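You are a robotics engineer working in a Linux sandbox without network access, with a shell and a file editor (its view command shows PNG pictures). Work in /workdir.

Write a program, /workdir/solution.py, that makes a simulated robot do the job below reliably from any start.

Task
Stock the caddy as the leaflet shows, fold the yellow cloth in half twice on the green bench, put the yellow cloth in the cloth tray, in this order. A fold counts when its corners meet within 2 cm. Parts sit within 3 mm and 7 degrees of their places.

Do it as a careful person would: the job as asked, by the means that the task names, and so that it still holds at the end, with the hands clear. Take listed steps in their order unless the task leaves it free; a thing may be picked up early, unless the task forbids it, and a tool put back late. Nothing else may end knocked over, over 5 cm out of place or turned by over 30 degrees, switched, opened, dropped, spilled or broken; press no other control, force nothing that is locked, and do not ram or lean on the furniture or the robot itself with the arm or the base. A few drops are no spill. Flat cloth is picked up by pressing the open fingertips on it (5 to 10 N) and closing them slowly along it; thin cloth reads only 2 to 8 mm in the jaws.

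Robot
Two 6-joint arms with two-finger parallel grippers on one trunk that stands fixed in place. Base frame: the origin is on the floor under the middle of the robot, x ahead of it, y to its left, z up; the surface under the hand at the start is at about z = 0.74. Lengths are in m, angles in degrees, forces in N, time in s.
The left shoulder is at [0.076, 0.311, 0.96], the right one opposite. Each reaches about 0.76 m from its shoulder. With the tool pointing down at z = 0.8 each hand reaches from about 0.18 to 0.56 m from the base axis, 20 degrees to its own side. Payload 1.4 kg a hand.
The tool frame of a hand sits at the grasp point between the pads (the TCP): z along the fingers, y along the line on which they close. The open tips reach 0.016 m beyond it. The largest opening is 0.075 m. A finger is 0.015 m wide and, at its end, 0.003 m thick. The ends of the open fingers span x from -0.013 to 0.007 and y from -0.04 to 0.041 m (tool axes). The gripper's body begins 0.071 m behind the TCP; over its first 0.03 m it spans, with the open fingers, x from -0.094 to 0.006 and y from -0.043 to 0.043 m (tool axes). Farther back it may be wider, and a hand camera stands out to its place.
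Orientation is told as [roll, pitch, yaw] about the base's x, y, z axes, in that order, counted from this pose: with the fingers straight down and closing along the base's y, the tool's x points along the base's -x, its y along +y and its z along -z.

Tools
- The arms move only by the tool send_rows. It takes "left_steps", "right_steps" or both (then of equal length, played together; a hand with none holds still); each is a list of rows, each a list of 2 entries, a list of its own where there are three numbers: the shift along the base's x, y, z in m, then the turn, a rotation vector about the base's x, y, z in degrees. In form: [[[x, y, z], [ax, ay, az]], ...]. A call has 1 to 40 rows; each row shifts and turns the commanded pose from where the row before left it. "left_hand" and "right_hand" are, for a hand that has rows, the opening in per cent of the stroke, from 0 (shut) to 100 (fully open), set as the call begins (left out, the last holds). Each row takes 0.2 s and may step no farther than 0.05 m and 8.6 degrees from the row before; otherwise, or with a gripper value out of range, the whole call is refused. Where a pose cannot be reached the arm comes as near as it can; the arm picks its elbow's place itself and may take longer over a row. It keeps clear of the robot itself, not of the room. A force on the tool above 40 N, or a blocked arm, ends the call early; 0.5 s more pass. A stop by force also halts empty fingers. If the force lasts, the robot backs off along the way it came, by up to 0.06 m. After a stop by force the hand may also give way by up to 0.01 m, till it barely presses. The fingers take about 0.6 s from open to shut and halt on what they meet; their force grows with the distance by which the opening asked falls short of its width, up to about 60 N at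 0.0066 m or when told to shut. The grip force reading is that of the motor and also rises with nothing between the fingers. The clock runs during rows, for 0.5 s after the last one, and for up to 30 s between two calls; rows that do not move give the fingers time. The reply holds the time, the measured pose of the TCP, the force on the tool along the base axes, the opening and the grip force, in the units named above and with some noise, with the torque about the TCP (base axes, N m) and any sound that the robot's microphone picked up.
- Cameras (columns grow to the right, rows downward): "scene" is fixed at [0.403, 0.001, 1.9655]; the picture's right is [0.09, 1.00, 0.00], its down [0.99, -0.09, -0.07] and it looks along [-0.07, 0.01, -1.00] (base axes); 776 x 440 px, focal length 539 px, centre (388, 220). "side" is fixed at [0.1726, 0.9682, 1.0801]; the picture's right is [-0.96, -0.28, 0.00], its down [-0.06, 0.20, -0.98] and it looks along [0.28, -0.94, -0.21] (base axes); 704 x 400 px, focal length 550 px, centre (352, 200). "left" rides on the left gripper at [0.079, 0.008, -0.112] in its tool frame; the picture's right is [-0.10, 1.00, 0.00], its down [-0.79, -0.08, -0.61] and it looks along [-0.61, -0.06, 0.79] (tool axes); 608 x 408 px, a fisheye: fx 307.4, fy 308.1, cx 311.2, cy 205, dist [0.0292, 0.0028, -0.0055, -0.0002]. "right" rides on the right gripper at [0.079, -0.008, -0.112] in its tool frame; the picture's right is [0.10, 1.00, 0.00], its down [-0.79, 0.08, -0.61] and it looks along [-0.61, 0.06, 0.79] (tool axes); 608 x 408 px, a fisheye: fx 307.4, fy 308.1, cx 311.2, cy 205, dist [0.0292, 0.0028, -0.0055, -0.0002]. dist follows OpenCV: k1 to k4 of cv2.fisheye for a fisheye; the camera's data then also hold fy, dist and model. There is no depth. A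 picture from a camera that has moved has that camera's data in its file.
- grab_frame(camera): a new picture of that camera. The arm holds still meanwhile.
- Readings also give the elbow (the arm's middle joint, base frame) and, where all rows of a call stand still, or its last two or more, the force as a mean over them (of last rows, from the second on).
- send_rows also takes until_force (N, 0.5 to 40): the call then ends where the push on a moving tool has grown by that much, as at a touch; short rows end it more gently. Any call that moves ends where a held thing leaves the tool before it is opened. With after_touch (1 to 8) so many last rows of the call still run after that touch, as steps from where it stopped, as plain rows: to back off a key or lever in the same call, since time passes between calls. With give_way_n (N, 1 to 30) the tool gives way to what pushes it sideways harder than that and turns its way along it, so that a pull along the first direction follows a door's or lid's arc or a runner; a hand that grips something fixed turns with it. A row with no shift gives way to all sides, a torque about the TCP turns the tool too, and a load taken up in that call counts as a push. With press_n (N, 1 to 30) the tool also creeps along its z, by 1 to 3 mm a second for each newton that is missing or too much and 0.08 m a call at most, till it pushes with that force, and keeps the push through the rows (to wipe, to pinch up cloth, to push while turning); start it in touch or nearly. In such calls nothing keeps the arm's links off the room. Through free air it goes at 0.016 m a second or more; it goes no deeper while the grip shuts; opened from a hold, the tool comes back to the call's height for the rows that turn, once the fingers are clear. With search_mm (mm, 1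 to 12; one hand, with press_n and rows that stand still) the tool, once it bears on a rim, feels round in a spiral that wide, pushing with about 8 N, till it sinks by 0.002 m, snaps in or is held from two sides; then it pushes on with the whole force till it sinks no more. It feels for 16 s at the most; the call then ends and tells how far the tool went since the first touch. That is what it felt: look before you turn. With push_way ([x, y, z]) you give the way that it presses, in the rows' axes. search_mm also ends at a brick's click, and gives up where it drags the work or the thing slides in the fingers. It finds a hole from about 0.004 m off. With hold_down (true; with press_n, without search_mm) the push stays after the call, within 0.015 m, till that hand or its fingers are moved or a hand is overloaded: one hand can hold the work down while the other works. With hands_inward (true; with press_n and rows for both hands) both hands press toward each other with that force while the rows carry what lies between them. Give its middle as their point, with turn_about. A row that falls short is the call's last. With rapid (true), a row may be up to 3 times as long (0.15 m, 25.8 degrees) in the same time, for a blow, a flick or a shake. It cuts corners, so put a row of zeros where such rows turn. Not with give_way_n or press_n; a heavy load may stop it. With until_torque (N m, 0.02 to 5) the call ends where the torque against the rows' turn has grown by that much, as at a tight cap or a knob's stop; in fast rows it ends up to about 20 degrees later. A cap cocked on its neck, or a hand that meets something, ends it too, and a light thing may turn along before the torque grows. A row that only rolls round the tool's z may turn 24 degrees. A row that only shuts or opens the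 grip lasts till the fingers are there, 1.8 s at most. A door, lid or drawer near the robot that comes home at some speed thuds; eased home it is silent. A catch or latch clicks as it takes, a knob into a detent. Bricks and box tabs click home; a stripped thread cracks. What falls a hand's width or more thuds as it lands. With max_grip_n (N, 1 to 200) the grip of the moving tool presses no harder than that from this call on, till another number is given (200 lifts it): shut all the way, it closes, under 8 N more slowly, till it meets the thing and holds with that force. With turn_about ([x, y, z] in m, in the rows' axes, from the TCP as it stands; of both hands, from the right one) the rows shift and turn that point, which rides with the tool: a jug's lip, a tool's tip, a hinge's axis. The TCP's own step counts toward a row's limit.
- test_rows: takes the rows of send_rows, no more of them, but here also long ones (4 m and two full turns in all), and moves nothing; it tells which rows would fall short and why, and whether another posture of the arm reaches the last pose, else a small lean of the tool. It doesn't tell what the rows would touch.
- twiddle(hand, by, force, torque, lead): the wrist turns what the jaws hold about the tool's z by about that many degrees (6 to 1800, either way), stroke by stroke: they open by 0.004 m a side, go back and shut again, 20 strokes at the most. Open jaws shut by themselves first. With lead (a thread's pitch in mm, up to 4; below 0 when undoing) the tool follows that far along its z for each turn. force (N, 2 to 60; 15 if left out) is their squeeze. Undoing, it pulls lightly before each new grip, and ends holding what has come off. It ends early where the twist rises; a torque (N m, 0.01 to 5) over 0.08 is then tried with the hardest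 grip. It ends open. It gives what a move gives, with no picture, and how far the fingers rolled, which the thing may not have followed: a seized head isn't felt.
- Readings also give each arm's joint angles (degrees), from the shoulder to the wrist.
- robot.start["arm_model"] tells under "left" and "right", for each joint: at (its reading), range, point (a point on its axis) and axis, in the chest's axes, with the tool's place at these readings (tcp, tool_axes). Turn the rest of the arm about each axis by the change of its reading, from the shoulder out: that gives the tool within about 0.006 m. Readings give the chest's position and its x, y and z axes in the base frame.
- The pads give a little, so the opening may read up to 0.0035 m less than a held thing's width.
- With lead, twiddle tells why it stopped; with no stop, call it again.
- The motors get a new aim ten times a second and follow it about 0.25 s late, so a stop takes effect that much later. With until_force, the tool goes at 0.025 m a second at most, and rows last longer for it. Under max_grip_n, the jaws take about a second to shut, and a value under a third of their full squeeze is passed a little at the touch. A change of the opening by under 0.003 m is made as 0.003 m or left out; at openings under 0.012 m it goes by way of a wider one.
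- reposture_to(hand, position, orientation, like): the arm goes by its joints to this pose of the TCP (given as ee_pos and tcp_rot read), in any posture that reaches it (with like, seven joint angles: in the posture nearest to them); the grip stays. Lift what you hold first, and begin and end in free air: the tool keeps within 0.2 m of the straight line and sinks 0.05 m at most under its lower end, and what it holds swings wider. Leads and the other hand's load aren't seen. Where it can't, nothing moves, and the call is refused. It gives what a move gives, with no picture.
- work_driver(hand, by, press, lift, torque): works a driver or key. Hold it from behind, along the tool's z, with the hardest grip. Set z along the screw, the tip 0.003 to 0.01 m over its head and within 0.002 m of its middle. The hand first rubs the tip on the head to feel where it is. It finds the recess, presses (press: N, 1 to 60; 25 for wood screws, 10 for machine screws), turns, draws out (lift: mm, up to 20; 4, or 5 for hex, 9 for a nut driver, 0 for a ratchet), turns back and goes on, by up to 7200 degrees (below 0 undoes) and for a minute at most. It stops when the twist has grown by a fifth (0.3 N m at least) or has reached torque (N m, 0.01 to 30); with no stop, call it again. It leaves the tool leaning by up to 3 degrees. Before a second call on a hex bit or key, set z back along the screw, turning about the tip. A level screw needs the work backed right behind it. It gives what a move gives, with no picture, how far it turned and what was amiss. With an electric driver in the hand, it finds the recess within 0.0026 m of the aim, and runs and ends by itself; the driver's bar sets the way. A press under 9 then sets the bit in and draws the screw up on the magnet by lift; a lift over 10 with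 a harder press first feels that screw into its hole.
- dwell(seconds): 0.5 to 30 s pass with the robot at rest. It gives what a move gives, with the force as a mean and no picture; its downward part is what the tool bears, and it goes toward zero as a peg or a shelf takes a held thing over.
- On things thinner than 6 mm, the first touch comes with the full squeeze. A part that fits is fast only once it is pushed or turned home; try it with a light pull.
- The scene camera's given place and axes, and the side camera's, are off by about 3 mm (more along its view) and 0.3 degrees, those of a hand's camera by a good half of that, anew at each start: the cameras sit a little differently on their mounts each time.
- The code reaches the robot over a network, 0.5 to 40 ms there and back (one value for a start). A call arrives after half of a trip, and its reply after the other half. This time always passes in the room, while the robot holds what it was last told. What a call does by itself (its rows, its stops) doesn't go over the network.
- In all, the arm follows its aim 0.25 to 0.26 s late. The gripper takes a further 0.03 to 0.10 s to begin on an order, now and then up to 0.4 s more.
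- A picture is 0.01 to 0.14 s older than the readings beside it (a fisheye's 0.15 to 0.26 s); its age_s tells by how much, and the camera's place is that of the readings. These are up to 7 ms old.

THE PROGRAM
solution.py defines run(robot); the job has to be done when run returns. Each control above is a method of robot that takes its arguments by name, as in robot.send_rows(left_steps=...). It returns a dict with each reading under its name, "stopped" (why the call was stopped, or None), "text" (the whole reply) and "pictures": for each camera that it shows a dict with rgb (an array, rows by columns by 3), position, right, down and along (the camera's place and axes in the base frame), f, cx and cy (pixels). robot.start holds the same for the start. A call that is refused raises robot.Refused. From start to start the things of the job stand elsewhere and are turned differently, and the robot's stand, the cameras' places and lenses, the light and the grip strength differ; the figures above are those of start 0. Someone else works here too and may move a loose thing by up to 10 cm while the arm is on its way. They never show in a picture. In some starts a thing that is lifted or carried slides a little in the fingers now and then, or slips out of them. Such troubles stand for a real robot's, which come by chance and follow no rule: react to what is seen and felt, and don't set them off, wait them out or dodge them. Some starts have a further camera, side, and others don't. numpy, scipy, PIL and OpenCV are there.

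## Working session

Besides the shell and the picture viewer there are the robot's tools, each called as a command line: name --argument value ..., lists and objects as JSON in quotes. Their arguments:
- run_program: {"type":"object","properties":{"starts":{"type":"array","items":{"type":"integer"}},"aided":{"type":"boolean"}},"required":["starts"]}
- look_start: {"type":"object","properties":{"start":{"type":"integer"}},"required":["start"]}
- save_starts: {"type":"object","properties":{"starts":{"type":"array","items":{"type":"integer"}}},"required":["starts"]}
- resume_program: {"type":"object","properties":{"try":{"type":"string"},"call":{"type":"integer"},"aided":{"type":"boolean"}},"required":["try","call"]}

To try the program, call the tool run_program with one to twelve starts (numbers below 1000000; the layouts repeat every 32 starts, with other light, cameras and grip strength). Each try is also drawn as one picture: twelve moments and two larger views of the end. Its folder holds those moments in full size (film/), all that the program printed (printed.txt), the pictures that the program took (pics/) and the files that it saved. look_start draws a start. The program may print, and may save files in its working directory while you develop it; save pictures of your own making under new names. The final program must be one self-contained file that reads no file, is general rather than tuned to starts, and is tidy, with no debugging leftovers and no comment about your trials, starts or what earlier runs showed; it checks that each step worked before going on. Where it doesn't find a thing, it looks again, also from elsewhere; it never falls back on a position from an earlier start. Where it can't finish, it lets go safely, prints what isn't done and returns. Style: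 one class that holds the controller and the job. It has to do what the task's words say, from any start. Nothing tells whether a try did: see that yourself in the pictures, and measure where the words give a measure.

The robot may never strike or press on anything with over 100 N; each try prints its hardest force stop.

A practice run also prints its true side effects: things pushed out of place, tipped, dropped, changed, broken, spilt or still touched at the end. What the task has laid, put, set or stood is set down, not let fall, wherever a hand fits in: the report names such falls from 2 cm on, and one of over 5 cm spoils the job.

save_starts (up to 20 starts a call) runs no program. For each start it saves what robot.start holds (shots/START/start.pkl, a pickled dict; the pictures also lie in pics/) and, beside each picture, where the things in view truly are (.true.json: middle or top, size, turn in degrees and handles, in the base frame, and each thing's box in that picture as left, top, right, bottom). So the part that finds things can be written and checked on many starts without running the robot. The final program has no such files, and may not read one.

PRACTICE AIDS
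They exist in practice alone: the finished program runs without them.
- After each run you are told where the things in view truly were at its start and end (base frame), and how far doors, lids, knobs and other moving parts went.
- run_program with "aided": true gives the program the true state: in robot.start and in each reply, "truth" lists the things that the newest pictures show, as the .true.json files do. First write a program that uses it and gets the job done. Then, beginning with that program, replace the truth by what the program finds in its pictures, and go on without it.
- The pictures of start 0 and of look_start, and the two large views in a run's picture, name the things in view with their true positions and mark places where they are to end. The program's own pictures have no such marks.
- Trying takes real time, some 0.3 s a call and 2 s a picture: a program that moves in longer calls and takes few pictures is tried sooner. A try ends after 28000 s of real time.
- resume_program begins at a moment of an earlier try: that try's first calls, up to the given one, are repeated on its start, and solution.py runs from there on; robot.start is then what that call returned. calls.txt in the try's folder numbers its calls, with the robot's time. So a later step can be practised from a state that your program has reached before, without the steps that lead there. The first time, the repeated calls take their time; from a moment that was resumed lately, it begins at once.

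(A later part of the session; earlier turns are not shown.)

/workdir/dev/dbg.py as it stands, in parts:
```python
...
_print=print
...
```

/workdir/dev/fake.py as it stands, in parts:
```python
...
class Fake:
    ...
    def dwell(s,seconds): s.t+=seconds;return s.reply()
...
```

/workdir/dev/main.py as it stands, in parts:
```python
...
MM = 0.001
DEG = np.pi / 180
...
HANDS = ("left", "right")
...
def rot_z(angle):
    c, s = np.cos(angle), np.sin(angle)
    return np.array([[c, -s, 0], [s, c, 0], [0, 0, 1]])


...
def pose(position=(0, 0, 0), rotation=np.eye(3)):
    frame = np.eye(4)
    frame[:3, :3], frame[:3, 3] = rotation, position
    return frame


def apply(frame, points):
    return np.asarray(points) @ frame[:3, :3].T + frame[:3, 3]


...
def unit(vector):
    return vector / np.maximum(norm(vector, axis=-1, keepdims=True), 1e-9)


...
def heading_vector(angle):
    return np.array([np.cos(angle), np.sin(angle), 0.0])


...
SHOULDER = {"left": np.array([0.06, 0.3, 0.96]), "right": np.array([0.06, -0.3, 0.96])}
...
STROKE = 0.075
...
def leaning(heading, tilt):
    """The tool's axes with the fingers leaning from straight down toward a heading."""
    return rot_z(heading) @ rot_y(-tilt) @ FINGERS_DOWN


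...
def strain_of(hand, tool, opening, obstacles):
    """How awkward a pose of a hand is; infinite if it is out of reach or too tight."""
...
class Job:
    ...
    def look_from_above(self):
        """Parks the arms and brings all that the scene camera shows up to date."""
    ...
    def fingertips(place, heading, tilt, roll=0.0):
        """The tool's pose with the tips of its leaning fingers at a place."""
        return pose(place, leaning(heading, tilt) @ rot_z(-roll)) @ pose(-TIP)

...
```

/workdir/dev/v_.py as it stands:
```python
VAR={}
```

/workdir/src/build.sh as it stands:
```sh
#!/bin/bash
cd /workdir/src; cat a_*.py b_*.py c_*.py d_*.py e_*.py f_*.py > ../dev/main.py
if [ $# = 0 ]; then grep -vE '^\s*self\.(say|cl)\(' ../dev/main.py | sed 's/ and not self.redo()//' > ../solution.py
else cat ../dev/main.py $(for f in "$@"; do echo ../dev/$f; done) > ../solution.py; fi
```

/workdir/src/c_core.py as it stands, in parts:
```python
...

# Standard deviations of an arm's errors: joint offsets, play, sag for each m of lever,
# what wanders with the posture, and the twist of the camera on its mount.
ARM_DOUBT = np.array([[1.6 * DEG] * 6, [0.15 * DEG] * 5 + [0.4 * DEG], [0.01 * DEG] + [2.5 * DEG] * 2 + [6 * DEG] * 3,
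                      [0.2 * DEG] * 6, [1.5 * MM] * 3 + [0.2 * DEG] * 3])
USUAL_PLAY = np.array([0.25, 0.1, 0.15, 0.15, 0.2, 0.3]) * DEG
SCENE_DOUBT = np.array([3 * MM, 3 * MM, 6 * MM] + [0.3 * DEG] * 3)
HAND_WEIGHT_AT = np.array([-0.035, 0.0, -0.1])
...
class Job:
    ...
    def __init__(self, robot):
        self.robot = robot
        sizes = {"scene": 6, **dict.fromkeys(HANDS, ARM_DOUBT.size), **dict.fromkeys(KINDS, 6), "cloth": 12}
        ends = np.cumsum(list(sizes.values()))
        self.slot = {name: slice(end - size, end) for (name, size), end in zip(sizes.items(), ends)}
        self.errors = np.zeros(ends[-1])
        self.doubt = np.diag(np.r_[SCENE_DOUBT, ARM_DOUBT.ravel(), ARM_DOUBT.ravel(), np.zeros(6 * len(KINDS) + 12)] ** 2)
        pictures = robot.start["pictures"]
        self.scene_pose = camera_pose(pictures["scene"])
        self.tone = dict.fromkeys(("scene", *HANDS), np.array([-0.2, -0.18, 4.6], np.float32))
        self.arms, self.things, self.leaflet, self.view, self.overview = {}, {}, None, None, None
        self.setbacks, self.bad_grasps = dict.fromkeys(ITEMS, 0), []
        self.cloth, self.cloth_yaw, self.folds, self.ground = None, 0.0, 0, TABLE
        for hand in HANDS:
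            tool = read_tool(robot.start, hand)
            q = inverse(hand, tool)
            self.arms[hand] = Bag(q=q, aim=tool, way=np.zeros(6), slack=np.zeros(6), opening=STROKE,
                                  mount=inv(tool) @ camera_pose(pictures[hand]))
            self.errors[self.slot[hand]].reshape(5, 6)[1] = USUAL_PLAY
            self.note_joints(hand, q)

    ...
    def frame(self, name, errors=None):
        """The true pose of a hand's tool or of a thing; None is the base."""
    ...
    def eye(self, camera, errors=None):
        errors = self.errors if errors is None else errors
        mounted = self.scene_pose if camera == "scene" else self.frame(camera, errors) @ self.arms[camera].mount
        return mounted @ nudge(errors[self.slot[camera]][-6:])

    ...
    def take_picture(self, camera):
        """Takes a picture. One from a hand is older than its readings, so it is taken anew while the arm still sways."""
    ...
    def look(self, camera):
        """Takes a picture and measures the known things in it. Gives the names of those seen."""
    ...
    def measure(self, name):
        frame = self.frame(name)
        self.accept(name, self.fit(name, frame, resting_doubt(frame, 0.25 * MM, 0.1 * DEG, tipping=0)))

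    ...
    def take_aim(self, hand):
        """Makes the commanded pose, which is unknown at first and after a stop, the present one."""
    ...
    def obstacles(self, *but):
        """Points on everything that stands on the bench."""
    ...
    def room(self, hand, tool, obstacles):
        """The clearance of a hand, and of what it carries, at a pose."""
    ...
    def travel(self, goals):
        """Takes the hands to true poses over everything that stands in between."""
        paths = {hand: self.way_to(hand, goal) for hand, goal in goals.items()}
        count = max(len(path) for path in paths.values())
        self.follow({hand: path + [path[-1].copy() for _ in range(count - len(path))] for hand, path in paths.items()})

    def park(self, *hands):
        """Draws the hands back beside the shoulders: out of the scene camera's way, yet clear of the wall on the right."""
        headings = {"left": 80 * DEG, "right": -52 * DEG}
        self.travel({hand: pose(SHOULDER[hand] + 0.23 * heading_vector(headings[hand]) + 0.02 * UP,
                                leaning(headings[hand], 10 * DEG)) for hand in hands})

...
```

```bash
cd /workdir/src; cat b_vision.py
```

```text
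# ---------------------------------------------------------------- pictures

# A tone is (log red/green, log blue/green, log brightness), each less that of the bench. A colour is
# a streak in the first two, from its pale end to its deep one, with a width and a range of brightness.
COLOURS = {
    "bench": ((0, 0), (0, 0), 0.07, -0.8, 0.35), "grey": ((0.2, 0.11), (0.25, 0.21), 0.07, -1.5, 1.3),
    "white": ((0.2, 0.11), (0.23, 0.2), 0.1, 0.2, 1.5), "label": ((0.19, 0.07), (0.13, 0.31), 0.09, -0.8, 0.4),
    "black": ((0.07, 0.04), (0.25, 0.11), 0.17, -3, -0.65), "murky": ((0.02, -0.04), (0.42, -0.19), 0.12, -1.9, -0.6),
    "brown": ((0.35, -0.04), (0.74, -0.34), 0.13, -2, -0.45), "yellow": ((0.32, -0.42), (0.34, -0.9), 0.17, -1, 0.7),
    "orange": ((0.7, -0.28), (0.9, -1.0), 0.14, -0.9, 0.6), "red": ((0.72, -0.02), (1.27, -0.16), 0.15, -1.8, 0.1),
    "purple": ((0.16, 0.3), (0.54, 0.81), 0.11, -1.6, -0.3), "blue": ((-0.06, 0.45), (-0.38, 0.91), 0.17, -1.5, 0.4),
    "green": ((-0.22, -0.14), (-0.58, -0.39), 0.11, -1.2, 0.3),
}


def likeness(tones, colour, shade=0.0):
    """How well tones match a colour, from 0 to 1. shade is how much darker it may be than in the open."""
    pale, deep, width, darkest, brightest = COLOURS[colour]
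    red, blue, light = tones[..., 0] - pale[0], tones[..., 1] - pale[1], tones[..., 2]
    dr, db = deep[0] - pale[0], deep[1] - pale[1]
    depth = np.clip((red * dr + blue * db) / (dr ** 2 + db ** 2 + 1e-9), 0, 1)
    aside = np.maximum(np.hypot(red - depth * dr, blue - depth * db) - width, 0)
    return np.exp(-((aside / 0.04) ** 2 + ((light - np.clip(light, darkest - shade, brightest)) / 0.15) ** 2) / 2)


def camera_pose(picture):
    return pose(picture["position"], Rotation.from_matrix(
        np.array([picture["right"], picture["down"], picture["along"]]).T).as_matrix())


def view_of(picture, usual_tone):
    """A picture made ready for measuring. usual_tone stands in where little of the bench shows."""
    rgb = picture["rgb"].astype(np.float32)
    logs = np.log(cv2.GaussianBlur(rgb, (0, 0), 0.8) + 8)
    tones = np.dstack([logs[..., 0] - logs[..., 1], logs[..., 2] - logs[..., 1], logs.mean(2)])
    bench = (tones[..., 0] < -0.1) & (tones[..., 0] > -0.42) & (tones[..., 1] < 0.02) & (tones[..., 2] > 3.5)
    tone = np.median(tones[bench], 0) if bench.sum() > 4000 else usual_tone
    tones -= tone
    weight, light = (cv2.blur(cv2.blur(layer.astype(np.float32), (61, 61)), (61, 61))
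                     for layer in (bench, bench * tones[..., 2]))
    tones[..., 2] -= light / (weight + 0.01)
    return Bag(image=cv2.GaussianBlur(np.log(rgb + 20), (0, 0), 0.6), tones=tones, tone=tone,
               clear=np.ones(bench.shape, np.uint8), pose=camera_pose(picture), shade=0.0,
               focal=np.array([picture["f"], picture.get("fy", picture["f"])]),
               centre=np.array([picture["cx"], picture["cy"]]),
               fisheye=np.array(picture["dist"]) if picture.get("model") == "fisheye" else None)


def pixels(view, points):
    """Where points, given in the camera's axes, show in its picture."""
    if view.fisheye is None:
        return points[..., :2] / np.maximum(points[..., 2:], 1e-3) * view.focal + view.centre
    aside = np.maximum(np.hypot(points[..., 0], points[..., 1]), 1e-9)
    angle = np.minimum(np.arctan2(aside, points[..., 2]), 1.5)
    bent = angle * np.polyval([*view.fisheye[::-1], 1], angle ** 2)
    return points[..., :2] * (bent / aside)[..., None] * view.focal + view.centre


def project(view, points):
    return pixels(view, apply(inv(view.pose), points))


def sample(image, spots):
    """The image's values at pixel positions of any shape; zero outside it."""
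    flat = spots.reshape(-1, 2).astype(np.float32)
    padded = np.resize(flat, (len(flat) // 1024 + 1, 1024, 2)) if len(flat) else np.zeros((1, 1024, 2), np.float32)
    values = cv2.remap(image, padded, None, cv2.INTER_LINEAR).reshape(-1, *image.shape[2:])
    return values[:len(flat)].reshape(spots.shape[:-1] + image.shape[2:])


def mask_out(view, hulls):
    """Marks the picture's rim and what lies behind convex pieces, given by their corners, as not clear."""
    for corners in hulls:
        points = corners[:, None] + np.linspace(0, 1, 7)[:, None, None, None] * (corners - corners[:, None])
        points = apply(inv(view.pose), points.reshape(-1, 3))
        points = points[unit(points)[:, 2] > 0.3]
        if len(points):
            cv2.fillConvexPoly(view.clear, cv2.convexHull(pixels(view, points).astype(np.int32)), 0)
    if view.fisheye is not None:
        view.clear &= cv2.circle(np.zeros_like(view.clear), tuple(int(c) for c in view.centre), 340, 1, -1)
    view.clear = cv2.erode(view.clear, np.ones((9, 9), np.uint8), borderValue=0)


def colour_support(view, kind, points, normals, shifts=0, seen=True):
    """How well the colours agree with a kind whose skin lies at points, which may hold many placings."""
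    spots = project(view, points) + shifts
    weights = np.maximum((unit(view.pose[:3, 3] - points) * normals).sum(-1) - 0.15, 0) * seen
    total = weights.sum(-1) + 1e-6
    weights = weights * sample(view.clear, spots)
    tones = sample(view.tones, spots)
    matches, shares = [], []
    for colour, band in kind.bands:
        area = weights[..., band].sum(-1)
        matches.append((weights[..., band] * likeness(tones[..., band, :], colour, view.shade)).sum(-1) / (area + 1e-6))
        shares.append(np.minimum(area / total, 0.15) + 1e-6)
    logs = (np.log(np.array(matches) + 0.1) * shares).sum(0) / np.sum(shares, 0)
    return (np.exp(logs) - 0.1) * np.minimum(weights.sum(-1) / total / 0.3, 1)


def contrast(change):
    """The size of a change in the log image, counting colour more than brightness."""
    light = change.mean(-1, keepdims=True)
    return np.sqrt(light[..., 0] ** 2 + 3 * ((change - light) ** 2).sum(-1))


def firmness(slope):
    return slope ** 2 / (slope ** 2 + 0.04 ** 2)


def visible_edges(view, kind, frame, others):
    """The visible edge points in the kind's frame, their pixels, their normals there, and the share in view."""
    eye = view.pose[:3, 3]
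    step = 4 * norm(eye - apply(frame, kind.middle)) / view.focal[0]
    points, directions = edges(kind.shape, apply(inv(frame), eye), max(step, kind.reach / 25))
    own = ~hidden(apply(frame, points), eye, [(kind, frame)])
    points, directions = points[own], directions[own]
    spots = project(view, apply(frame, points))
    along = unit(project(view, apply(frame, points + 1e-4 * directions)) - spots)
    keep = sample(view.clear, spots) > 0
    keep[keep] = ~hidden(apply(frame, points[keep]), eye, others)
    return points[keep], spots[keep], along[keep, ::-1] * (-1, 1), keep.sum() / max(len(keep), 1)


def nearest_edges(offsets, slopes, expected, spread):
    """On each profile across an edge, the firm step nearest to where it is expected, and its weight."""
    peaks = (slopes[:, 1:-1] >= slopes[:, :-2]) & (slopes[:, 1:-1] > slopes[:, 2:])
    merit = peaks * firmness(slopes[:, 1:-1]) * np.exp(-0.5 * ((offsets[1:-1] - expected[:, None]) / spread) ** 2)
    row, best = np.arange(len(slopes)), merit.argmax(1)
    before, top, after = (slopes[row, best + k] for k in range(3))
    fine = np.clip(0.25 * (before - after) / np.minimum(before - 2 * top + after, -1e-9), -0.25, 0.25)
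    return offsets[best + 1] + fine, merit[row, best]


def best_shift(view, kind, frame, spots, normals, radius):
    """The shift in the picture, within a radius, at which a kind's edges and colours agree best."""
    span = np.arange(-radius, radius + 0.1, max(1.0, radius / 24))
    shifts = lattice(span, span)
    shifts = shifts[norm(shifts, axis=1) <= radius, None]
    few = slice(None, None, len(spots) // 150 + 1)
    at, across = spots[few] + shifts, normals[few]
    support = firmness(contrast(sample(view.image, at + across) - sample(view.image, at - across)) / 2)
    merit = (support * sample(view.clear, at)).mean(1) * (1 - 0.2 * (norm(shifts[:, 0], axis=1) / radius) ** 2)
    likely = np.argsort(-merit)[:150]
    colours = colour_support(view, kind, apply(frame, kind.points), kind.normals @ frame[:3, :3].T, shifts[likely])
    return shifts[likely[np.argmax(merit[likely] * (0.3 + colours))], 0]


def register(view, kind, frame, covariance, others):
    """Fits a kind's edges to the picture, starting from a pose with the covariance of its twist.

    Gives None if too little of it would show; else the twist found, its covariance, the share
    of the thing that is in view, and how well its edges and colours agree with the picture.
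    """
    twist, information, offsets = np.zeros(6), inv(covariance), np.arange(-7, 7.1, 0.5)
    for stage, spread in enumerate((None, 2.5, 1.6, 1.0)):
        placed = frame @ nudge(twist)
        points, spots, normals, share = visible_edges(view, kind, placed, others)
        if len(points) < (10 if share > 0.15 else 30):
            return None
        moved = [project(view, apply(frame @ nudge(twist + step), points)) for step in 1e-5 * np.eye(6)]
        jacobian = np.stack([((there - spots) * normals).sum(1) / 1e-5 for there in moved], 1)
        if stage == 0:
            radius = 3.5 * np.sqrt(np.percentile(((jacobian @ covariance) * jacobian).sum(1), 80))
            if radius > 3:
                shift = best_shift(view, kind, placed, spots, normals, min(radius, 60))
                weighted = jacobian.T / len(points)
                twist = np.linalg.solve(information + weighted @ jacobian, weighted @ (normals @ shift))
            continue
        line = spots[:, None] + np.arange(-7.5, 7.6, 0.5)[:, None] * normals[:, None]
        beside = normals[:, None, ::-1] * (-1, 1)
        profile = sum(sample(view.image, line + k * beside) for k in (-1.5, 0, 1.5)) / 3
        slopes, start = contrast(profile[:, 2:] - profile[:, :-2]), twist
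        for _ in range(3):
            found, weights = nearest_edges(offsets, slopes, jacobian @ (twist - start), spread)
            weighted = jacobian.T * weights
            posterior = inv(information + weighted @ jacobian)
            twist = posterior @ weighted @ (found + jacobian @ start)
    placed = frame @ nudge(twist)
    points = apply(placed, kind.points)
    colours = colour_support(view, kind, points, kind.normals @ placed[:3, :3].T,
                             seen=~hidden(points, view.pose[:3, 3], others))
    return Bag(twist=twist, covariance=posterior, pose=placed, share=share, edges=weights.mean(),
               quality=weights.mean() * np.sqrt(max(colours, 0)), surprise=np.sqrt(twist @ information @ twist))


def convincing(fit, least=0.33):
    return fit is not None and fit.edges > 0.42 and fit.quality > least


def resting(kind, lying):
    """A kind's poses on the bench about the vertical through its middle: upright, or on its side."""
    if not lying:
        yaws = [0] if kind.round else np.arange(0, 90 if kind is TRAY else 180, 7.5) * DEG
        return [pose(TABLE * UP, rot_z(yaw)) for yaw in yaws]
    return [pose((TABLE + kind.half[0]) * UP, rot_z(yaw) @ rot_y(np.pi / 2)) @ pose(-kind.middle[2] * UP)
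            for yaw in np.arange(0, 360, 12) * DEG]


def resting_doubt(frame, shift, yaw, tipping=0.2 * DEG):
    """The covariance of the twist of a thing that rests on the bench, but only roughly at this pose."""
    axes = np.kron(np.eye(2), frame[:3, :3])
    return axes.T @ np.diag(np.square([shift, shift, 0.08 * tipping, tipping, tipping, yaw])) @ axes


def on_bench(view, points):
    """The share of the clear ones among points, along their last axis but one, that show bench or cloth."""
    spots = project(view, points)
    clear, tones = sample(view.clear, spots), sample(view.tones, spots)
    return (clear * np.maximum(likeness(tones, "bench"), likeness(tones, "yellow"))).sum(-1) / (clear.sum(-1) + 1)


def detect(view, kind, places, others, lying=False):
    """The best convincing fit of a kind that rests on the bench near any of the places, or None."""
    large = kind in (CADDY, TRAY)
    offsets = np.c_[places, np.zeros(len(places))]
    radius = kind.reach if lying else norm(kind.half) if not kind.round else kind.half[0]
    ring = np.array([heading_vector(angle) for angle in np.arange(0, 360, 18) * DEG])
    surround = np.minimum(on_bench(view, offsets[:, None] + (radius + 10 * MM) * ring + TABLE * UP) / 0.55, 1)
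    core = offsets[:, None] + 0.6 * kind.half.min() * ring[::4] + TABLE * UP
    core = core + UP * (kind.half[0] if lying else kind.middle[2] * np.linspace(0.5, 1.8, 5)[:, None])
    promising = (surround > 0.5) & (on_bench(view, core) < (0.3 if large else 0.7))
    offsets, surround = offsets[promising], surround[promising]
    few = np.random.default_rng(0).permutation(len(kind.points))[:50 if large else 140]
    sketch = Bag(bands=[(colour, band[few]) for colour, band in kind.bands])
    frames, merits, fits = resting(kind, lying), [], []
    for frame in frames:
        merits.append(surround * colour_support(view, sketch, apply(frame, kind.points[few]) + offsets[:, None],
                                                kind.normals[few] @ frame[:3, :3].T))
        if not lying and not kind.round:
            margin = apply(frame, loop(kind.shape[0], 16 * MM, 0, kind.reach / 3)[0])
            merits[-1] *= 0.5 + 0.5 * on_bench(view, margin + offsets[:, None])
    merits = np.array(merits)
    for _ in range(6):
        if merits.size == 0 or merits.max() < 0.2:
            break
        which, where = np.unravel_index(merits.argmax(), merits.shape)
        merits[:, norm(offsets - offsets[where], axis=1) < 0.3 * kind.reach] = 0
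        for spin in (0, 180) if kind is CADDY else (0,) if kind.round else (0, -15, 15, -30, 30):
            frame = pose(offsets[where], rot_z(spin * DEG)) @ frames[which]
            yaw = 0.01 * DEG if kind.round and not lying else 6 * DEG
            fit = register(view, kind, frame, resting_doubt(frame, 4 * MM, yaw), others)
            if convincing(fit, 0.47) and fit.share > 0.4 and not overlaps(kind, fit.pose, others):
                fits.append(fit)
    return max(fits, key=lambda fit: fit.quality, default=None)


def overlaps(kind, frame, others):
    middle = apply(frame, kind.middle)
    return any((abs(apply(inv(there), middle)[:2]) < other.half + 0.4 * kind.half.min()).all()
               and abs(apply(inv(there), middle)[2]) < other.height + 0.04 for other, there in others)


def table_map(view, layer, height=TABLE, cell=CELL):
    """A layer of the picture laid out on a level plane, and the place of each of its cells."""
    xs, ys = np.arange(0.1, 1.1, cell), np.arange(-0.85, 0.85, cell)
    places = lattice(xs, ys, [height]).reshape(len(xs), len(ys), 3)
    return sample(layer.astype(np.float32), project(view, places)), places


def room_map(view, *colours):
    """A function that tells how far places lie within the part of the bench that shows these colours; outside, below 0."""
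    layer, places = table_map(view, np.max([likeness(view.tones, colour) for colour in colours], 0) * view.clear)
    inside = cv2.medianBlur((layer > 0.15).astype(np.uint8), 5)
    depth = CELL * (cv2.distanceTransform(inside, cv2.DIST_L2, 5) - cv2.distanceTransform(1 - inside, cv2.DIST_L2, 5))
    return lambda points: sample(depth, (points[..., 1::-1] - places[0, 0, 1::-1]) / CELL)


def largest_patch(mask):
    count, labels, stats, _ = cv2.connectedComponentsWithStats(mask.astype(np.uint8))
    return labels == 1 + stats[1:, cv2.CC_STAT_AREA].argmax() if count > 1 else np.zeros(mask.shape, bool)


def find_leaflet(view, others):
    """The four corners of the leaflet that leans back behind the work, foot first, or None."""
    paper, places = table_map(view, likeness(view.tones, "white") * view.clear)
    bench = largest_patch(table_map(view, likeness(view.tones, "bench"))[0] > 0.5).astype(np.uint8)
    cv2.fillConvexPoly(bench, cv2.convexHull(cv2.findNonZero(bench)), 1)
    paper = (paper > 0.3) & (places[..., 0] > 0.56) & (bench > 0)
    for kind, frame in others:
        paper &= (abs(apply(inv(frame), places)[..., :2]) > kind.half + 0.012).any(-1)
    paper = largest_patch(cv2.morphologyEx(paper.astype(np.uint8), cv2.MORPH_CLOSE, np.ones((5, 5), np.uint8)))
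    if paper.sum() < 300:
        return None
    hull = cv2.approxPolyDP(cv2.convexHull(places[paper][:, :2].astype(np.float32)), 0.008, True)[:, 0]
    sides = [(a, b) for a, b in zip(hull, np.roll(hull, -1, 0)) if a[1] - b[1] > max(1.7 * abs(a[0] - b[0]), 0.12)]
    if not sides:
        return None
    foot = np.c_[np.array(min(sides, key=lambda side: side[0][0] + side[1][0])), [TABLE] * 2]
    return np.r_[foot, foot + 0.125 * np.cross(UP, unit(foot[1] - foot[0])) + 0.265 * UP]


def cloth_patch(view):
    """The yellow cloth on the bench: its area, the points of its outline with their normals, and which are in clear view."""
    cell = CELL / 2
    yellow, places = table_map(view, likeness(view.tones, "yellow", view.shade), TABLE + MM, cell)
    clear = table_map(view, view.clear, TABLE + MM, cell)[0] > 0.99
    patch = cv2.morphologyEx(((yellow > 0.5) & clear).astype(np.uint8), cv2.MORPH_CLOSE, np.ones((3, 3), np.uint8))
    contours = cv2.findContours(patch, cv2.RETR_EXTERNAL, cv2.CHAIN_APPROX_NONE)[0]
    areas = np.array([cv2.contourArea(contour) * cell ** 2 for contour in contours])
    if areas.max(initial=0) < 0.001:
        return None
    kept = np.flatnonzero(areas > (0.5 if view.fisheye is None else 0.05) * areas.max())
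    columns, rows = np.concatenate([contours[k][:, 0] for k in kept]).T
    free = cv2.erode(clear.astype(np.uint8), np.ones((5, 5), np.uint8))[rows, columns] > 0
    slopes = np.gradient(cv2.GaussianBlur(patch.astype(np.float32), (0, 0), 2))
    normals = -unit(np.c_[slopes[0][rows, columns], slopes[1][rows, columns], np.zeros(len(rows))])
    return Bag(area=areas[kept].sum(), rim=places[rows, columns] + cell / 2 * normals, normals=normals, free=free)


def corners_of(patch):
    """The corners of the box round a patch of cloth, anticlockwise from the near right one."""
    box = np.c_[cv2.boxPoints(cv2.minAreaRect(patch.rim[:, :2].astype(np.float32))), [TABLE] * 4]
    return box[np.argsort([wrap(bearing(corner - box.mean(0))) for corner in box])]
```

```bash
cd /workdir/src; cat d_caddy.py
```

```text
    # ---- finding the things

    def look_from_above(self):
        """Parks the arms and brings all that the scene camera shows up to date."""
        self.park(*HANDS)
        seen = self.look("scene")
        for name in KINDS:
            if name in self.things and name not in seen and self.things[name].parent is None:
                self.find(name, within=0.14) or self.find(name)
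            elif name not in self.things:
                self.find(name)
            if name == "tray" and self.leaflet is None:
                self.leaflet = find_leaflet(self.view, self.bodies())
                mask_out(self.view, [] if self.leaflet is None else [self.leaflet])
        self.overview = self.view

    def search_for(self, name):
        """Finds a thing that is not where it was: from above, then with a hand from several sides."""
        hand = "right" if name == "tray" else "left"
        last = self.frame(name)[:3, 3] if name in self.things else None
        if name in ITEMS:
            self.things.pop(name, None)
        if not self.children(hand):
            self.look_from_above()
            if name in self.view.seen or name in ITEMS and self.find(name, lying=True):
                return
        places = [] if last is None else [(last, 0.0), (last, 0.35), (last, -0.35)]
        places += [(SHOULDER[hand] + reach * heading_vector(angle * DEG), 0.0)
                   for reach in (0.3, 0.5) for angle in (30, 0, -20 if hand == "right" else -30)]
        for place, side in places:
            if name in self.peer(hand, place, side) or self.find(name) or name in ITEMS and self.find(name, lying=True):
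                return
        raise RuntimeError(f"the {name} is nowhere to be seen")

    def confirm(self, hand, name):
        """Looks with a hand. True if the thing is where it was thought, False if it had to be found anew."""
        lying = not self.upright(name)
        if name in self.look(hand):
            quality = self.view.seen[name].quality
            return name not in ITEMS or quality > 0.7 or not self.find(name, 0.015, lying, better_than=quality + 0.1)
        if not self.find(name, 0.14, lying):
            self.search_for(name)
        return False

    def upright(self, name):
        return self.frame(name)[2, 2] > 0.9

    # ---- choosing how to hold an item

    def socket(self, name):
        return self.frame("caddy") @ pose(np.r_[ITEMS[name].socket, FLOOR] * MM)

    @staticmethod
    def width(name, grasp):
        """An item's width between the fingers, which grasp it at this pose in its own frame."""
        kind = ITEMS[name]
        return 2 * (kind.half.max() if kind.round else abs(grasp[:2, 1]) @ kind.half)

    def best_placing(self, name, seat, grasp, obstacles):
        """The least strain with which a grasp sets an item on a seat, and the item's turn about its axis for that."""
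        spins = [pose(rotation=rot_z(angle * DEG)) for angle in range(0, 360, 10 if ITEMS[name].round else 180)]
        strains = [strain_of("left", seat @ spin @ grasp, self.width(name, grasp) + 8 * MM, obstacles) for spin in spins]
        return min(strains), spins[np.argmin(strains)]

    @staticmethod
    def grasps(name, upright):
        """Groups of grasps in an item's frame, which hold it alike but for its symmetry, each with its strain."""
        kind = ITEMS[name]
        for hold, (tilt, back) in itertools.product(kind.holds, UPRIGHT_GRASPS if upright else LYING_GRASPS):
            for headings in [np.arange(0, 360, 10)] if kind.round else [(0, 180), (90, 270)]:
                group = [pose((hold * UP - back * np.sign(tilt) * heading_vector(heading * DEG)) * MM,
                              leaning(heading * DEG, tilt * DEG)) for heading in headings]
                if hand_distance(apply(inv(group[0]), kind.points), STROKE).min() > 2 * MM:
                    yield group, (((tilt - 12) / 35) ** 2 if upright else (back / 8) ** 2) + abs(hold - kind.holds[0]) / 8

    def distrust(self, tool):
        """The strain of a grasp that is like one that has failed."""
        return sum(8 * np.exp(-norm(difference(tool, bad) / ([0.03] * 3 + [30 * DEG] * 3)) ** 2) for bad in self.bad_grasps)

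    def plan(self, name, start, seat):
        """The least strain with which an item goes from start to seat in one grasp, and that grasp."""
        obstacles = self.obstacles(name)
        best = Bag(strain=np.inf, grasp=None, seat=seat)
        for group, strain in self.grasps(name, min(start[2, 2], seat[2, 2]) > 0.9):
            if strain < best.strain:
                strain += self.best_placing(name, seat, group[0], obstacles)[0]
            if strain < best.strain:
                opening = self.width(name, group[0]) + 16 * MM
                strains = [strain + strain_of("left", start @ grasp, opening, obstacles) + self.distrust(start @ grasp) for grasp in group]
                if min(strains) < best.strain:
                    best.strain, best.grasp = min(strains), group[np.argmin(strains)]
        return best

    def free_spots(self, name):
        """A few places on the bench, apart from each other, where the left hand has room to set an item down."""
        places = lattice(np.arange(0.2, 0.7, 0.02), np.arange(-0.2, 0.7, 0.02))
        room = np.minimum(room_map(self.overview, "bench")(places) + 0.025, 0.1)
        room = np.minimum(room, cKDTree(self.obstacles(name)[:, :2]).query(places)[0])
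        reach = norm(places - SHOULDER["left"][:2], axis=1)
        merit = np.where((room > 0.055) & (places[:, 0] > 0.25) & (reach < 0.5), room - 0.3 * abs(reach - 0.36), -1)
        spots = []
        while len(spots) < 3 and merit.max() > -1:
            spots.append(np.r_[places[merit.argmax()], 0])
            merit[norm(places - spots[-1][:2], axis=1) < 0.1] = -1
        return spots

    def stopovers(self, name, lying=False):
        """Poses on the bench, each with the strain that it takes to get the item from there into its socket."""
        options = []
        for spot in self.free_spots(name):
            standing = [shifted(frame, spot) for frame in resting(ITEMS[name], False)[::4]]
            standing = [(seat, self.plan(name, seat, self.socket(name)).strain) for seat in standing]
            if lying:
                seat, strain = min(standing, key=lambda option: option[1])
                laid = [shifted(frame, spot) for frame in resting(ITEMS[name], True)[::3]]
                standing = [(frame, strain + self.plan(name, frame, seat).strain) for frame in laid]
            options += [option for option in standing if option[1] < np.inf]
        return options

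    def route(self, name):
        """The next move of an item: into its socket if that is easy, else to a stopover on the bench."""
        start = self.frame(name)
        direct = self.plan(name, start, self.socket(name))
        moves = [(direct.strain, Bag(grasp=direct.grasp, seat=None))] if self.upright(name) else []
        for lying in (False,) if self.upright(name) else (False, True):
            if min((strain for strain, _ in moves), default=np.inf) > (8 if self.upright(name) else 30):
                for seat, onward in self.stopovers(name, lying):
                    move = self.plan(name, start, seat)
                    moves.append((move.strain + onward + 4, move))
        strain, move = min(moves, key=lambda option: option[0], default=(np.inf, None))
        if strain == np.inf:
            raise RuntimeError(f"there is no way to take hold of the {name}")
        return move

    # ---- stocking the caddy

    def pick(self, name, grasp):
        """Takes an item off the bench. False if it has moved meanwhile, so that the grasp must be chosen anew."""
        def goal(height):
            return shifted(self.frame(name) @ grasp, height * UP)

        width, planned = self.width(name, grasp), goal(0)
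        self.grip({"left": width + 16 * MM})
        self.bad_grasps.append(planned)
        self.travel({"left": goal(0.075)})
        for height in (0.04, 0.0):
            if not self.confirm("left", name) or norm(goal(0)[:3, 3] - planned[:3, 3]) > 0.012:
                self.bad_grasps.pop()
                return False
            self.move({"left": goal(height)}, pace=0.015)
        for _ in range(3):
            if name not in self.look("left"):
                raise RuntimeError(f"the {name} is not between the fingers")
            if norm(goal(0)[:3, 3] - self.frame("left")[:3, 3]) < 3.5 * MM:
                break
            self.move({"left": goal(0)})
        self.grip({"left": 0}, force=ITEMS[name].squeeze, rows=5)
        if not 0.7 * width - 2 * MM < self.arms["left"].gap < width + 5 * MM:
            raise RuntimeError(f"the fingers did not close on the {name}")
        self.bad_grasps.pop()
        self.attach(name)
        self.look("left")
        self.move({"left": shifted(self.frame("left"), 0.03 * UP)}, pace=0.015)
        self.check_hold(name)
        return True

    def attach(self, name):
        """From now on the item rides with the left hand, whose pads have centred and squared it."""
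        def local(errors):
            return inv(self.frame("left", errors)) @ self.frame(name, errors)

        kind, gap, closing, change = ITEMS[name], self.arms["left"].gap, self.held(name)[:3, 1], np.eye(len(self.errors))
        squash = pose(rotation=np.eye(3) - max(1 - (gap + P["pad"]) / self.width(name, self.held(name)), 0) * np.outer(closing, closing))
        change[self.slot[name]] = self.sensitivity(local, name, "left")
        self.things[name] = Bag(parent="left", local=local(self.errors), squash=squash, gap=gap, quality=0, touched=False, tries=0)
        self.errors[self.slot[name]], self.doubt = 0, change @ self.doubt @ change.T
        shoves = np.array([np.r_[3 * MM * closing, 0, 0, 0], np.r_[0, 0, 0, 3 * DEG * np.cross(closing, UP)],
                           np.r_[0, 0, 0, 4 * DEG * UP * (not kind.round)]])
        self.loosen(name, shoves.T @ shoves + self.sliding_doubt(name, 0.5 * MM, P["swing"] * DEG))
        for point in [0 * UP, kind.height * UP] + [0.03 * np.cross(np.round(closing), UP)] * (not kind.round):
            self.learn(lambda errors: apply(local(errors), point)[1], 0.4 * MM, name)

    def check_hold(self, name):
        """Looks with the left hand, makes sure that it still holds the item, and gives the names of the things seen."""
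        seen = self.look("left")
        if self.arms["left"].gap < self.things[name].gap - (6 if name in seen else 2.5) * MM:
            raise RuntimeError(f"the {name} has slipped")
        return seen

    def let_go(self, name, parent, seat):
        """Opens the fingers from an item that rests on a seat, and draws them up."""
        self.grip({"left": self.width(name, self.held(name)) + 8 * MM}, rows=3)
        self.enter(name, parent, seat, resting_doubt(seat, (0.7 if parent else 3) * MM, 1 * DEG))
        self.move({"left": shifted(self.frame("left"), 0.06 * UP)}, pace=0.015)

    def set_down(self, name, seat=None):
        """Sets the held item on the bench: on the seat if it can, else where it is easiest to carry on from."""
        def options():
            yield [] if seat is None else [(seat, 0)]
            yield self.stopovers(name)
            yield self.stopovers(name, lying=True)
            yield [(shifted(frame, spot), 9 * lying) for spot in self.free_spots(name)
                   for lying in (False, True) for frame in resting(ITEMS[name], lying)[::3]]

        for seats in options():
            placings = [(*self.best_placing(name, place, self.held(name), self.obstacles()), place, onward) for place, onward in seats]
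            strain, spin, place, _ = min(placings, key=lambda placing: placing[0] + placing[3], default=[np.inf] * 4)
            if strain < np.inf:
                break
        else:
            raise RuntimeError(f"there is no room to set the {name} down")
        self.travel({"left": shifted(place @ spin, 0.045 * UP) @ self.held(name)})
        for height in (0.02, 0.006, -0.002):
            self.check_hold(name)
            self.move({"left": shifted(place @ spin, height * UP) @ self.held(name)}, pace=0.008)
        self.check_hold(name)
        self.let_go(name, None, shifted(place @ spin, (self.frame(name) - place)[:3, 3] * (1, 1, 0)))

    @staticmethod
    def entry(name, lean):
        """An item's poses in its socket's frame as it goes in with its top leaning: low edge first, to the wall, then upright."""
        toward = unit(lean) if ITEMS[name].round else np.sign(lean)
        edge = toward * np.r_[ITEMS[name].foot, 0]
        return [pose(edge + (RIM - FLOOR + height) * MM * UP - inset * MM * toward, turn(share * np.cross(UP, lean))) @ pose(-edge)
                for inset, height, share in P["entry"]]

    def leans(self, name, spin):
        """The ways to lean the held item into its socket, the easiest first."""
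        kind, grasp, obstacles, options = ITEMS[name], spin @ self.held(name), self.obstacles(), []
        steepest = np.r_[np.arccos(kind.foot / (kind.foot + SOCKET_PLAY)), 0]
        ways = (grasp[:3, 1] * (1, 1, 0)) @ np.array([rot_z(k * np.pi / 4) for k in range(8)]) if kind.round else lattice((-1, 1), (-1, 1), [0])
        for share, way in itertools.product((P["lean"], 0.35), ways):
            lean = share * steepest * way
            strain = max(strain_of("left", self.socket(name) @ step @ grasp, self.arms["left"].gap, obstacles) for step in self.entry(name, lean)[1:5:2])
            options += [(strain + 20 * (P["lean"] - share), lean)] if strain < np.inf else []
        return [lean for _, lean in sorted(options, key=lambda option: option[0])] or [1e-3 * ways[0]]

    def lower(self, name, steps, pace):
        """Takes the held item through poses in its socket's frame, and gives how high its foot then is above the floor."""
        self.carry({"left": [self.socket(name) @ step @ self.held(name) for step in steps]}, pace=pace)
        for _ in range(2):
            self.check_hold(name)
            if "caddy" not in self.view.missed:
                return self.frame(name)[2, 3] - self.socket(name)[2, 3]
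            self.note_reply(self.robot.dwell(seconds=0.5))
            self.loosen("caddy", resting_doubt(self.frame("caddy"), 3 * MM, 1.5 * DEG, tipping=0))
        raise RuntimeError("the caddy has been moved")

    def thread(self, name, spin, lean):
        """Tries once to bring the held item's foot into its socket. If it stays outside, lifts it off the rim."""
        steps = [step @ spin for step in self.entry(name, lean)]
        self.lower(name, steps[:1], 0.012)
        self.lower(name, steps[1:2], 0.008)
        self.things[name].touched = True
        if self.lower(name, steps[2:], P["pace"]) < (RIM - FLOOR - 6) * MM and name in self.view.seen:
            return True
        self.lower(name, [shifted(spin, (RIM - FLOOR + 15) * MM * UP)], 0.012)
        return False

    def insert(self, name):
        """Puts the held item into its socket, or on the bench if that cannot be done with this hold."""
        thing = self.things[name]
        thing.tries += 1
        for searched in (False, True):
            strain, spin = self.best_placing(name, self.socket(name), self.held(name), self.obstacles())
            if strain == np.inf or thing.tries > 3 or not thing.quality:
                return self.set_down(name)
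            self.travel({"left": shifted(self.socket(name) @ spin, (RIM - FLOOR + 30) * MM * UP) @ self.held(name)})
            if "caddy" in self.check_hold(name) or searched or self.confirm("left", "caddy"):
                break
        for attempt in range(5):
            if strain_of("left", self.socket(name) @ spin @ self.held(name), self.arms["left"].gap, self.obstacles()) == np.inf:
                return
            leans = self.leans(name, spin)
            if self.thread(name, spin, leans[attempt % len(leans)]):
                break
        else:
            thing.tries += 2
            raise RuntimeError(f"the {name} does not enter its socket")
        if not any(self.lower(name, [shifted(spin, -push * UP)], 0.007) < spare
                   for push, spare in ((0.002, 0.002), (0.005, 0.003), (0.008, 0.008))):
            raise RuntimeError(f"the {name} does not reach the bottom of its socket")
        self.let_go(name, "caddy", self.socket(name) @ spin)
        if name not in self.look("left") and name in self.view.missed:
            self.trace(name)

    def stocked(self, name):
        return name in self.children("caddy")

    def trace(self, name):
        """Finds out where an item that has left the fingers is: in its socket, or somewhere on the bench."""
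        self.enter(name, "caddy", self.socket(name), resting_doubt(self.socket(name), 0.7 * MM, 1 * DEG))
        for side in (0, 0.4, -0.4):
            self.peer("left", self.socket(name)[:3, 3], side)
            if convincing(self.view.seen.get(name), 0.45):
                return
        self.search_for(name)

    def regain(self, name):
        """After a setback: lifts the hand clear, and finds out whether it still holds the item or where that is."""
        arm, carried = self.arms["left"], name in self.children("left")
        if carried:
            self.grip({"left": 0}, force=ITEMS[name].squeeze, rows=8, fumbling=True)
        if not carried or arm.gap < 3 * MM:
            self.grip({"left": max(arm.gap + 12 * MM, 0.03)})
        elif arm.gap < self.things[name].gap - 2.5 * MM:
            vars(self.things[name]).update(gap=arm.gap, squash=np.eye(4), quality=0)
        if self.frame("left")[2, 3] < TABLE + 0.19:
            self.move({"left": shifted(self.frame("left"), 0.04 * UP)}, pace=0.015)
        if carried and not arm.opening:
            self.check_hold(name)
        elif carried or self.stocked(name) or name not in self.things:
            self.trace(name)

    def stock(self, name):
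        """Brings an item into its socket from wherever it is."""
        upset = False
        for _ in range(14):
            try:
                if self.setbacks[name] > 5:
                    break
                if upset:
                    self.regain(name)
                upset = False
                if name not in self.things:
                    self.search_for(name)
                if self.stocked(name):
                    return
                if self.children("left"):
                    self.insert(name)
                    continue
                move = self.route(name)
                if self.pick(name, move.grasp) and move.seat is not None:
                    self.set_down(name, move.seat)
            except RuntimeError as trouble:
                print(f"Setback: {trouble}.")
                upset = True
                self.setbacks[name] += 1 if name in self.things else 3
        if self.children("left"):
            self.set_down(name)

    def stock_caddy(self):
        """Stocks the caddy in the leaflet's steps. Within a step the far sockets come first, which leaves most room."""
        self.look_from_above()
        for name in KINDS:
            if name not in self.things:
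                self.attempt(self.search_for, name)
        if "caddy" not in self.things:
            raise RuntimeError("the caddy is missing")
        for side in (0.3, -0.3):
            self.peer("left", self.frame("caddy")[:3, 3], side)
        for _ in range(2):
            if all(map(self.stocked, ITEMS)):
                return
            for step in LEAFLET_STEPS:
                for name in sorted(step, key=lambda name: -norm(self.socket(name)[:2, 3] - SHOULDER["left"][:2])):
                    self.stock(name)
            self.look_from_above()
            for name in [name for name in self.children("caddy") if name not in self.view.seen]:
                self.attempt(self.trace, name)
        missing = [name for name in ITEMS if not self.stocked(name)]
        if missing:
            raise RuntimeError("it lacks the " + " and the ".join(missing))
```

```bash
cd /workdir/dev; cat > x9.py <<'E'

def experiment(j):
    rng=np.random.default_rng(int(j.scene_pose[0,3]*1e6))
    for h in HANDS: j.take_aim(h)
    j.look_from_above()
    for hand,n in(('right',26),('left',8)):
        obst=j.obstacles();done=0
        for _ in range(20000):
            if done>=n: break
            name=('tray','caddy')[rng.integers(2)]
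            if name not in j.things: continue
            place=j.frame(name)[:3,3]
            head=rng.uniform(-60,60)*DEG;p=SHOULDER[hand]+rng.uniform(.26,.56)*heading_vector(head);p[2]=rng.uniform(.80,.96)
            tool=pose(p,leaning(head+rng.uniform(-95,95)*DEG,rng.uniform(-5,40)*DEG)@rot_z(rng.uniform(-50,50)*DEG))
            c=apply(inv(tool@j.arms[hand].mount),place)
            if not(.16<norm(c)<.38 and unit(c)[2]>.8 and unit(c)[1]<.3): continue
            if p[1]<-.55 or strain_of(hand,tool,STROKE,obst)>4 or j.room(hand,tool,obst)<.04: continue
            try: j.travel({hand:tool});j.robot.dwell(seconds=.5)
            except RuntimeError: continue
            j.take_picture(hand)
            for name in('caddy','tray'):
                if name in j.things: j.measure(name)
            j.robot.log.append(('state',dict(camera=hand,eye=j.eye(hand),frames={n:j.frame(n) for n in [*HANDS,*j.things]},seen=set(j.view.seen),leaflet=j.leaflet,gap={h:j.arms[h].gap for h in HANDS},parents={n:t.parent for n,t in j.things.items()},slack=j.arms[hand].slack),None))
            done+=1;RES.append(''.join(n[0] for n in j.view.seen) or '-')
        j.park(hand)
    j.look('scene');_print(*RES)
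E
cd ../src; python - <<'E'
s=open('c_core.py').read()
s=s.replace('''# Standard deviations of an arm's errors: joint offsets, play, sag for each m of lever,
# what wanders with the posture, and the twist of the camera on its mount.
ARM_DOUBT = np.array([[1.6 * DEG] * 6, [0.15 * DEG] * 5 + [0.4 * DEG], [0.01 * DEG] + [2.5 * DEG] * 2 + [6 * DEG] * 3,
                      [0.2 * DEG] * 6, [1.5 * MM] * 3 + [0.2 * DEG] * 3])
USUAL_PLAY = np.array([0.25, 0.1, 0.15, 0.15, 0.2, 0.3]) * DEG
''','''# The usual sizes and standard deviations of an arm's errors: joint offsets, play, sag for each m of lever,
# what wanders with the posture, and the twist of the camera on its mount.
ARM_ERRORS = np.array([[0, -1.9, 1.65, 0.7, 0, 0], [0.25, 0.1, 0.15, 0.15, 0.2, 0.3], [0, 3.7, -6.5, 8, 4.5, -30], [0] * 6, [0] * 6]) * DEG
ARM_DOUBT = np.array([[0.4 * DEG] * 6, [0.15 * DEG] * 5 + [0.4 * DEG], [0.01 * DEG] + [1.5 * DEG] * 2 + [3 * DEG] * 2 + [10 * DEG],
                      [0.2 * DEG] * 6, [1.5 * MM] * 3 + [0.2 * DEG] * 3])
# The large offsets come in sets that turn the hand but hardly move its fingertips.
HAND_TURNS = np.array([[0, 1.6, -1.6, 2.6, 0, 0], [-0.76, 0, 0, 0, 1.8, 0], [-0.3, 0, 0, 0, 0, 2.4]]) * DEG
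''')
s=s.replace('''            self.errors[self.slot[hand]].reshape(5, 6)[1] = USUAL_PLAY
''','''            self.errors[self.slot[hand]] = ARM_ERRORS.ravel()
            self.doubt[self.slot[hand], self.slot[hand]][:6, :6] += HAND_TURNS.T @ HAND_TURNS
''')
open('c_core.py','w').write(s)
E
./build.sh dbg.py x6.py x9.py v_.py; cd ../dev; cat fake.py | head -50; timeout 250 python fake.py 29 2>&1 | tail -3
```

```text
# dry run with a fake robot: catches slips of the pen only
import sys,geo,numpy as np
exec(open('../solution.py').read())
class Fake:
    class Refused(Exception): pass
    def __init__(s,i):
        s.start=geo.load(i);s.T={h:read_tool(s.start,h) for h in HANDS};s.g=dict.fromkeys(HANDS,.075);s.t=0
        s.m={h:inv(s.T[h])@camera_pose(s.start['pictures'][h]) for h in HANDS};s.truth=[dict(v,name=k) for k,v in geo.truth(i).items()]
    def reply(s,**k):
        r=dict(stopped=None,text='',time=s.t,truth=s.truth,**k)
        for h in HANDS:
            T=forward(h,inverse(h,s.T[h]));r[h+'_ee_pos']=T[:3,3];r[h+'_tcp_rot']=Rotation.from_matrix(T[:3,:3]@FINGERS_DOWN).as_euler('xyz',degrees=True);r[h+'_finger_gap']=s.g[h];r[h+'_ft_force']=[0,0,0];r[h+'_grip_force']=0
        return r
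    def send_rows(s,**k):
        assert set(k)<={'left_steps','right_steps','left_hand','right_hand','max_grip_n','until_force','press_n','search_mm','push_way'},k
        assert len({len(k[h+'_steps']) for h in HANDS if h+'_steps' in k})==1
        for h in HANDS:
            for d,w in k.get(h+'_steps',[]):
                assert norm(d)<=.05 and norm(w)<=8.6,(d,w)
                s.T[h]=pose(s.T[h][:3,3]+d,turn(np.array(w)*DEG)@s.T[h][:3,:3])
            if h+'_hand' in k: assert 0<=k[h+'_hand']<=100;s.g[h]=max(getattr(s,'least',.004),k[h+'_hand']*.00075)
        s.t+=.5+.2*len(k.get('left_steps') or k['right_steps']);return s.reply()
    def reposture_to(s,hand,position,orientation): s.T[hand]=pose(position,Rotation.from_euler('xyz',orientation,degrees=True).as_matrix()@FINGERS_DOWN);return s.reply()
    def dwell(s,seconds): s.t+=seconds;return s.reply()
    def grab_frame(s,camera):
        p=dict(s.start['pictures'][camera])
        if camera in HANDS:
            E=forward(camera,inverse(camera,s.T[camera]))@s.m[camera];p.update(position=E[:3,3],right=E[:3,0],down=E[:3,1],along=E[:3,2],rgb=p['rgb']*0+60)
        return s.reply(pictures={camera:p})
if __name__=='__main__':
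    if 'Dbg' in globals():
        def sv(s):
            s.look_from_above();a,b=((.148,.148),(.148,.072),(.072,.072))[s.folds]
            f=pose((.44,-.03,TABLE),rot_z(s.cloth_yaw)) if s.ground==TABLE else pose(s.frame('tray')[:3,3],rot_z(s.cloth_yaw))
            if s.folds==2 and s.ground==TABLE and hasattr(s,'slid'): f=pose(s.slid[:3,3],rot_z(s.cloth_yaw))
            s.place_cloth(apply(f,[(-a,-b,0),(a,-b,0),(a,b,0),(-a,b,0)]),.01);return s.corners()
        Dbg.survey_cloth=sv
        def sl(s,p):
            Job.slide_cloth(s,p)
            if s.folds==2: s.slid=p.end
        Dbg.slide_cloth=sl
        room_map=lambda *a:(lambda p:(np.array([.395,.605])-abs(p[...,:2]-(.63,0))).min(-1))
        def lk(s,c):
            if c=='scene' and not s.things: return Job.look(s,c)
            if c=='scene' or s.view is None: s.take_picture(c)
            s.view.seen={n:Bag(quality=.8,edges=.8) for n in s.things}
            if c=='left':
                for n in s.children("left"): s.loosen(n,s.sliding_doubt(n,MM,DEG));s.things[n].quality=.8
            return set(s.things)
        Dbg.look=lk;Dbg.sight_cloth=lambda s:set()
- - - - - - - - - - - - - - - - - - - - - - - - - - - - - - - - - -
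```

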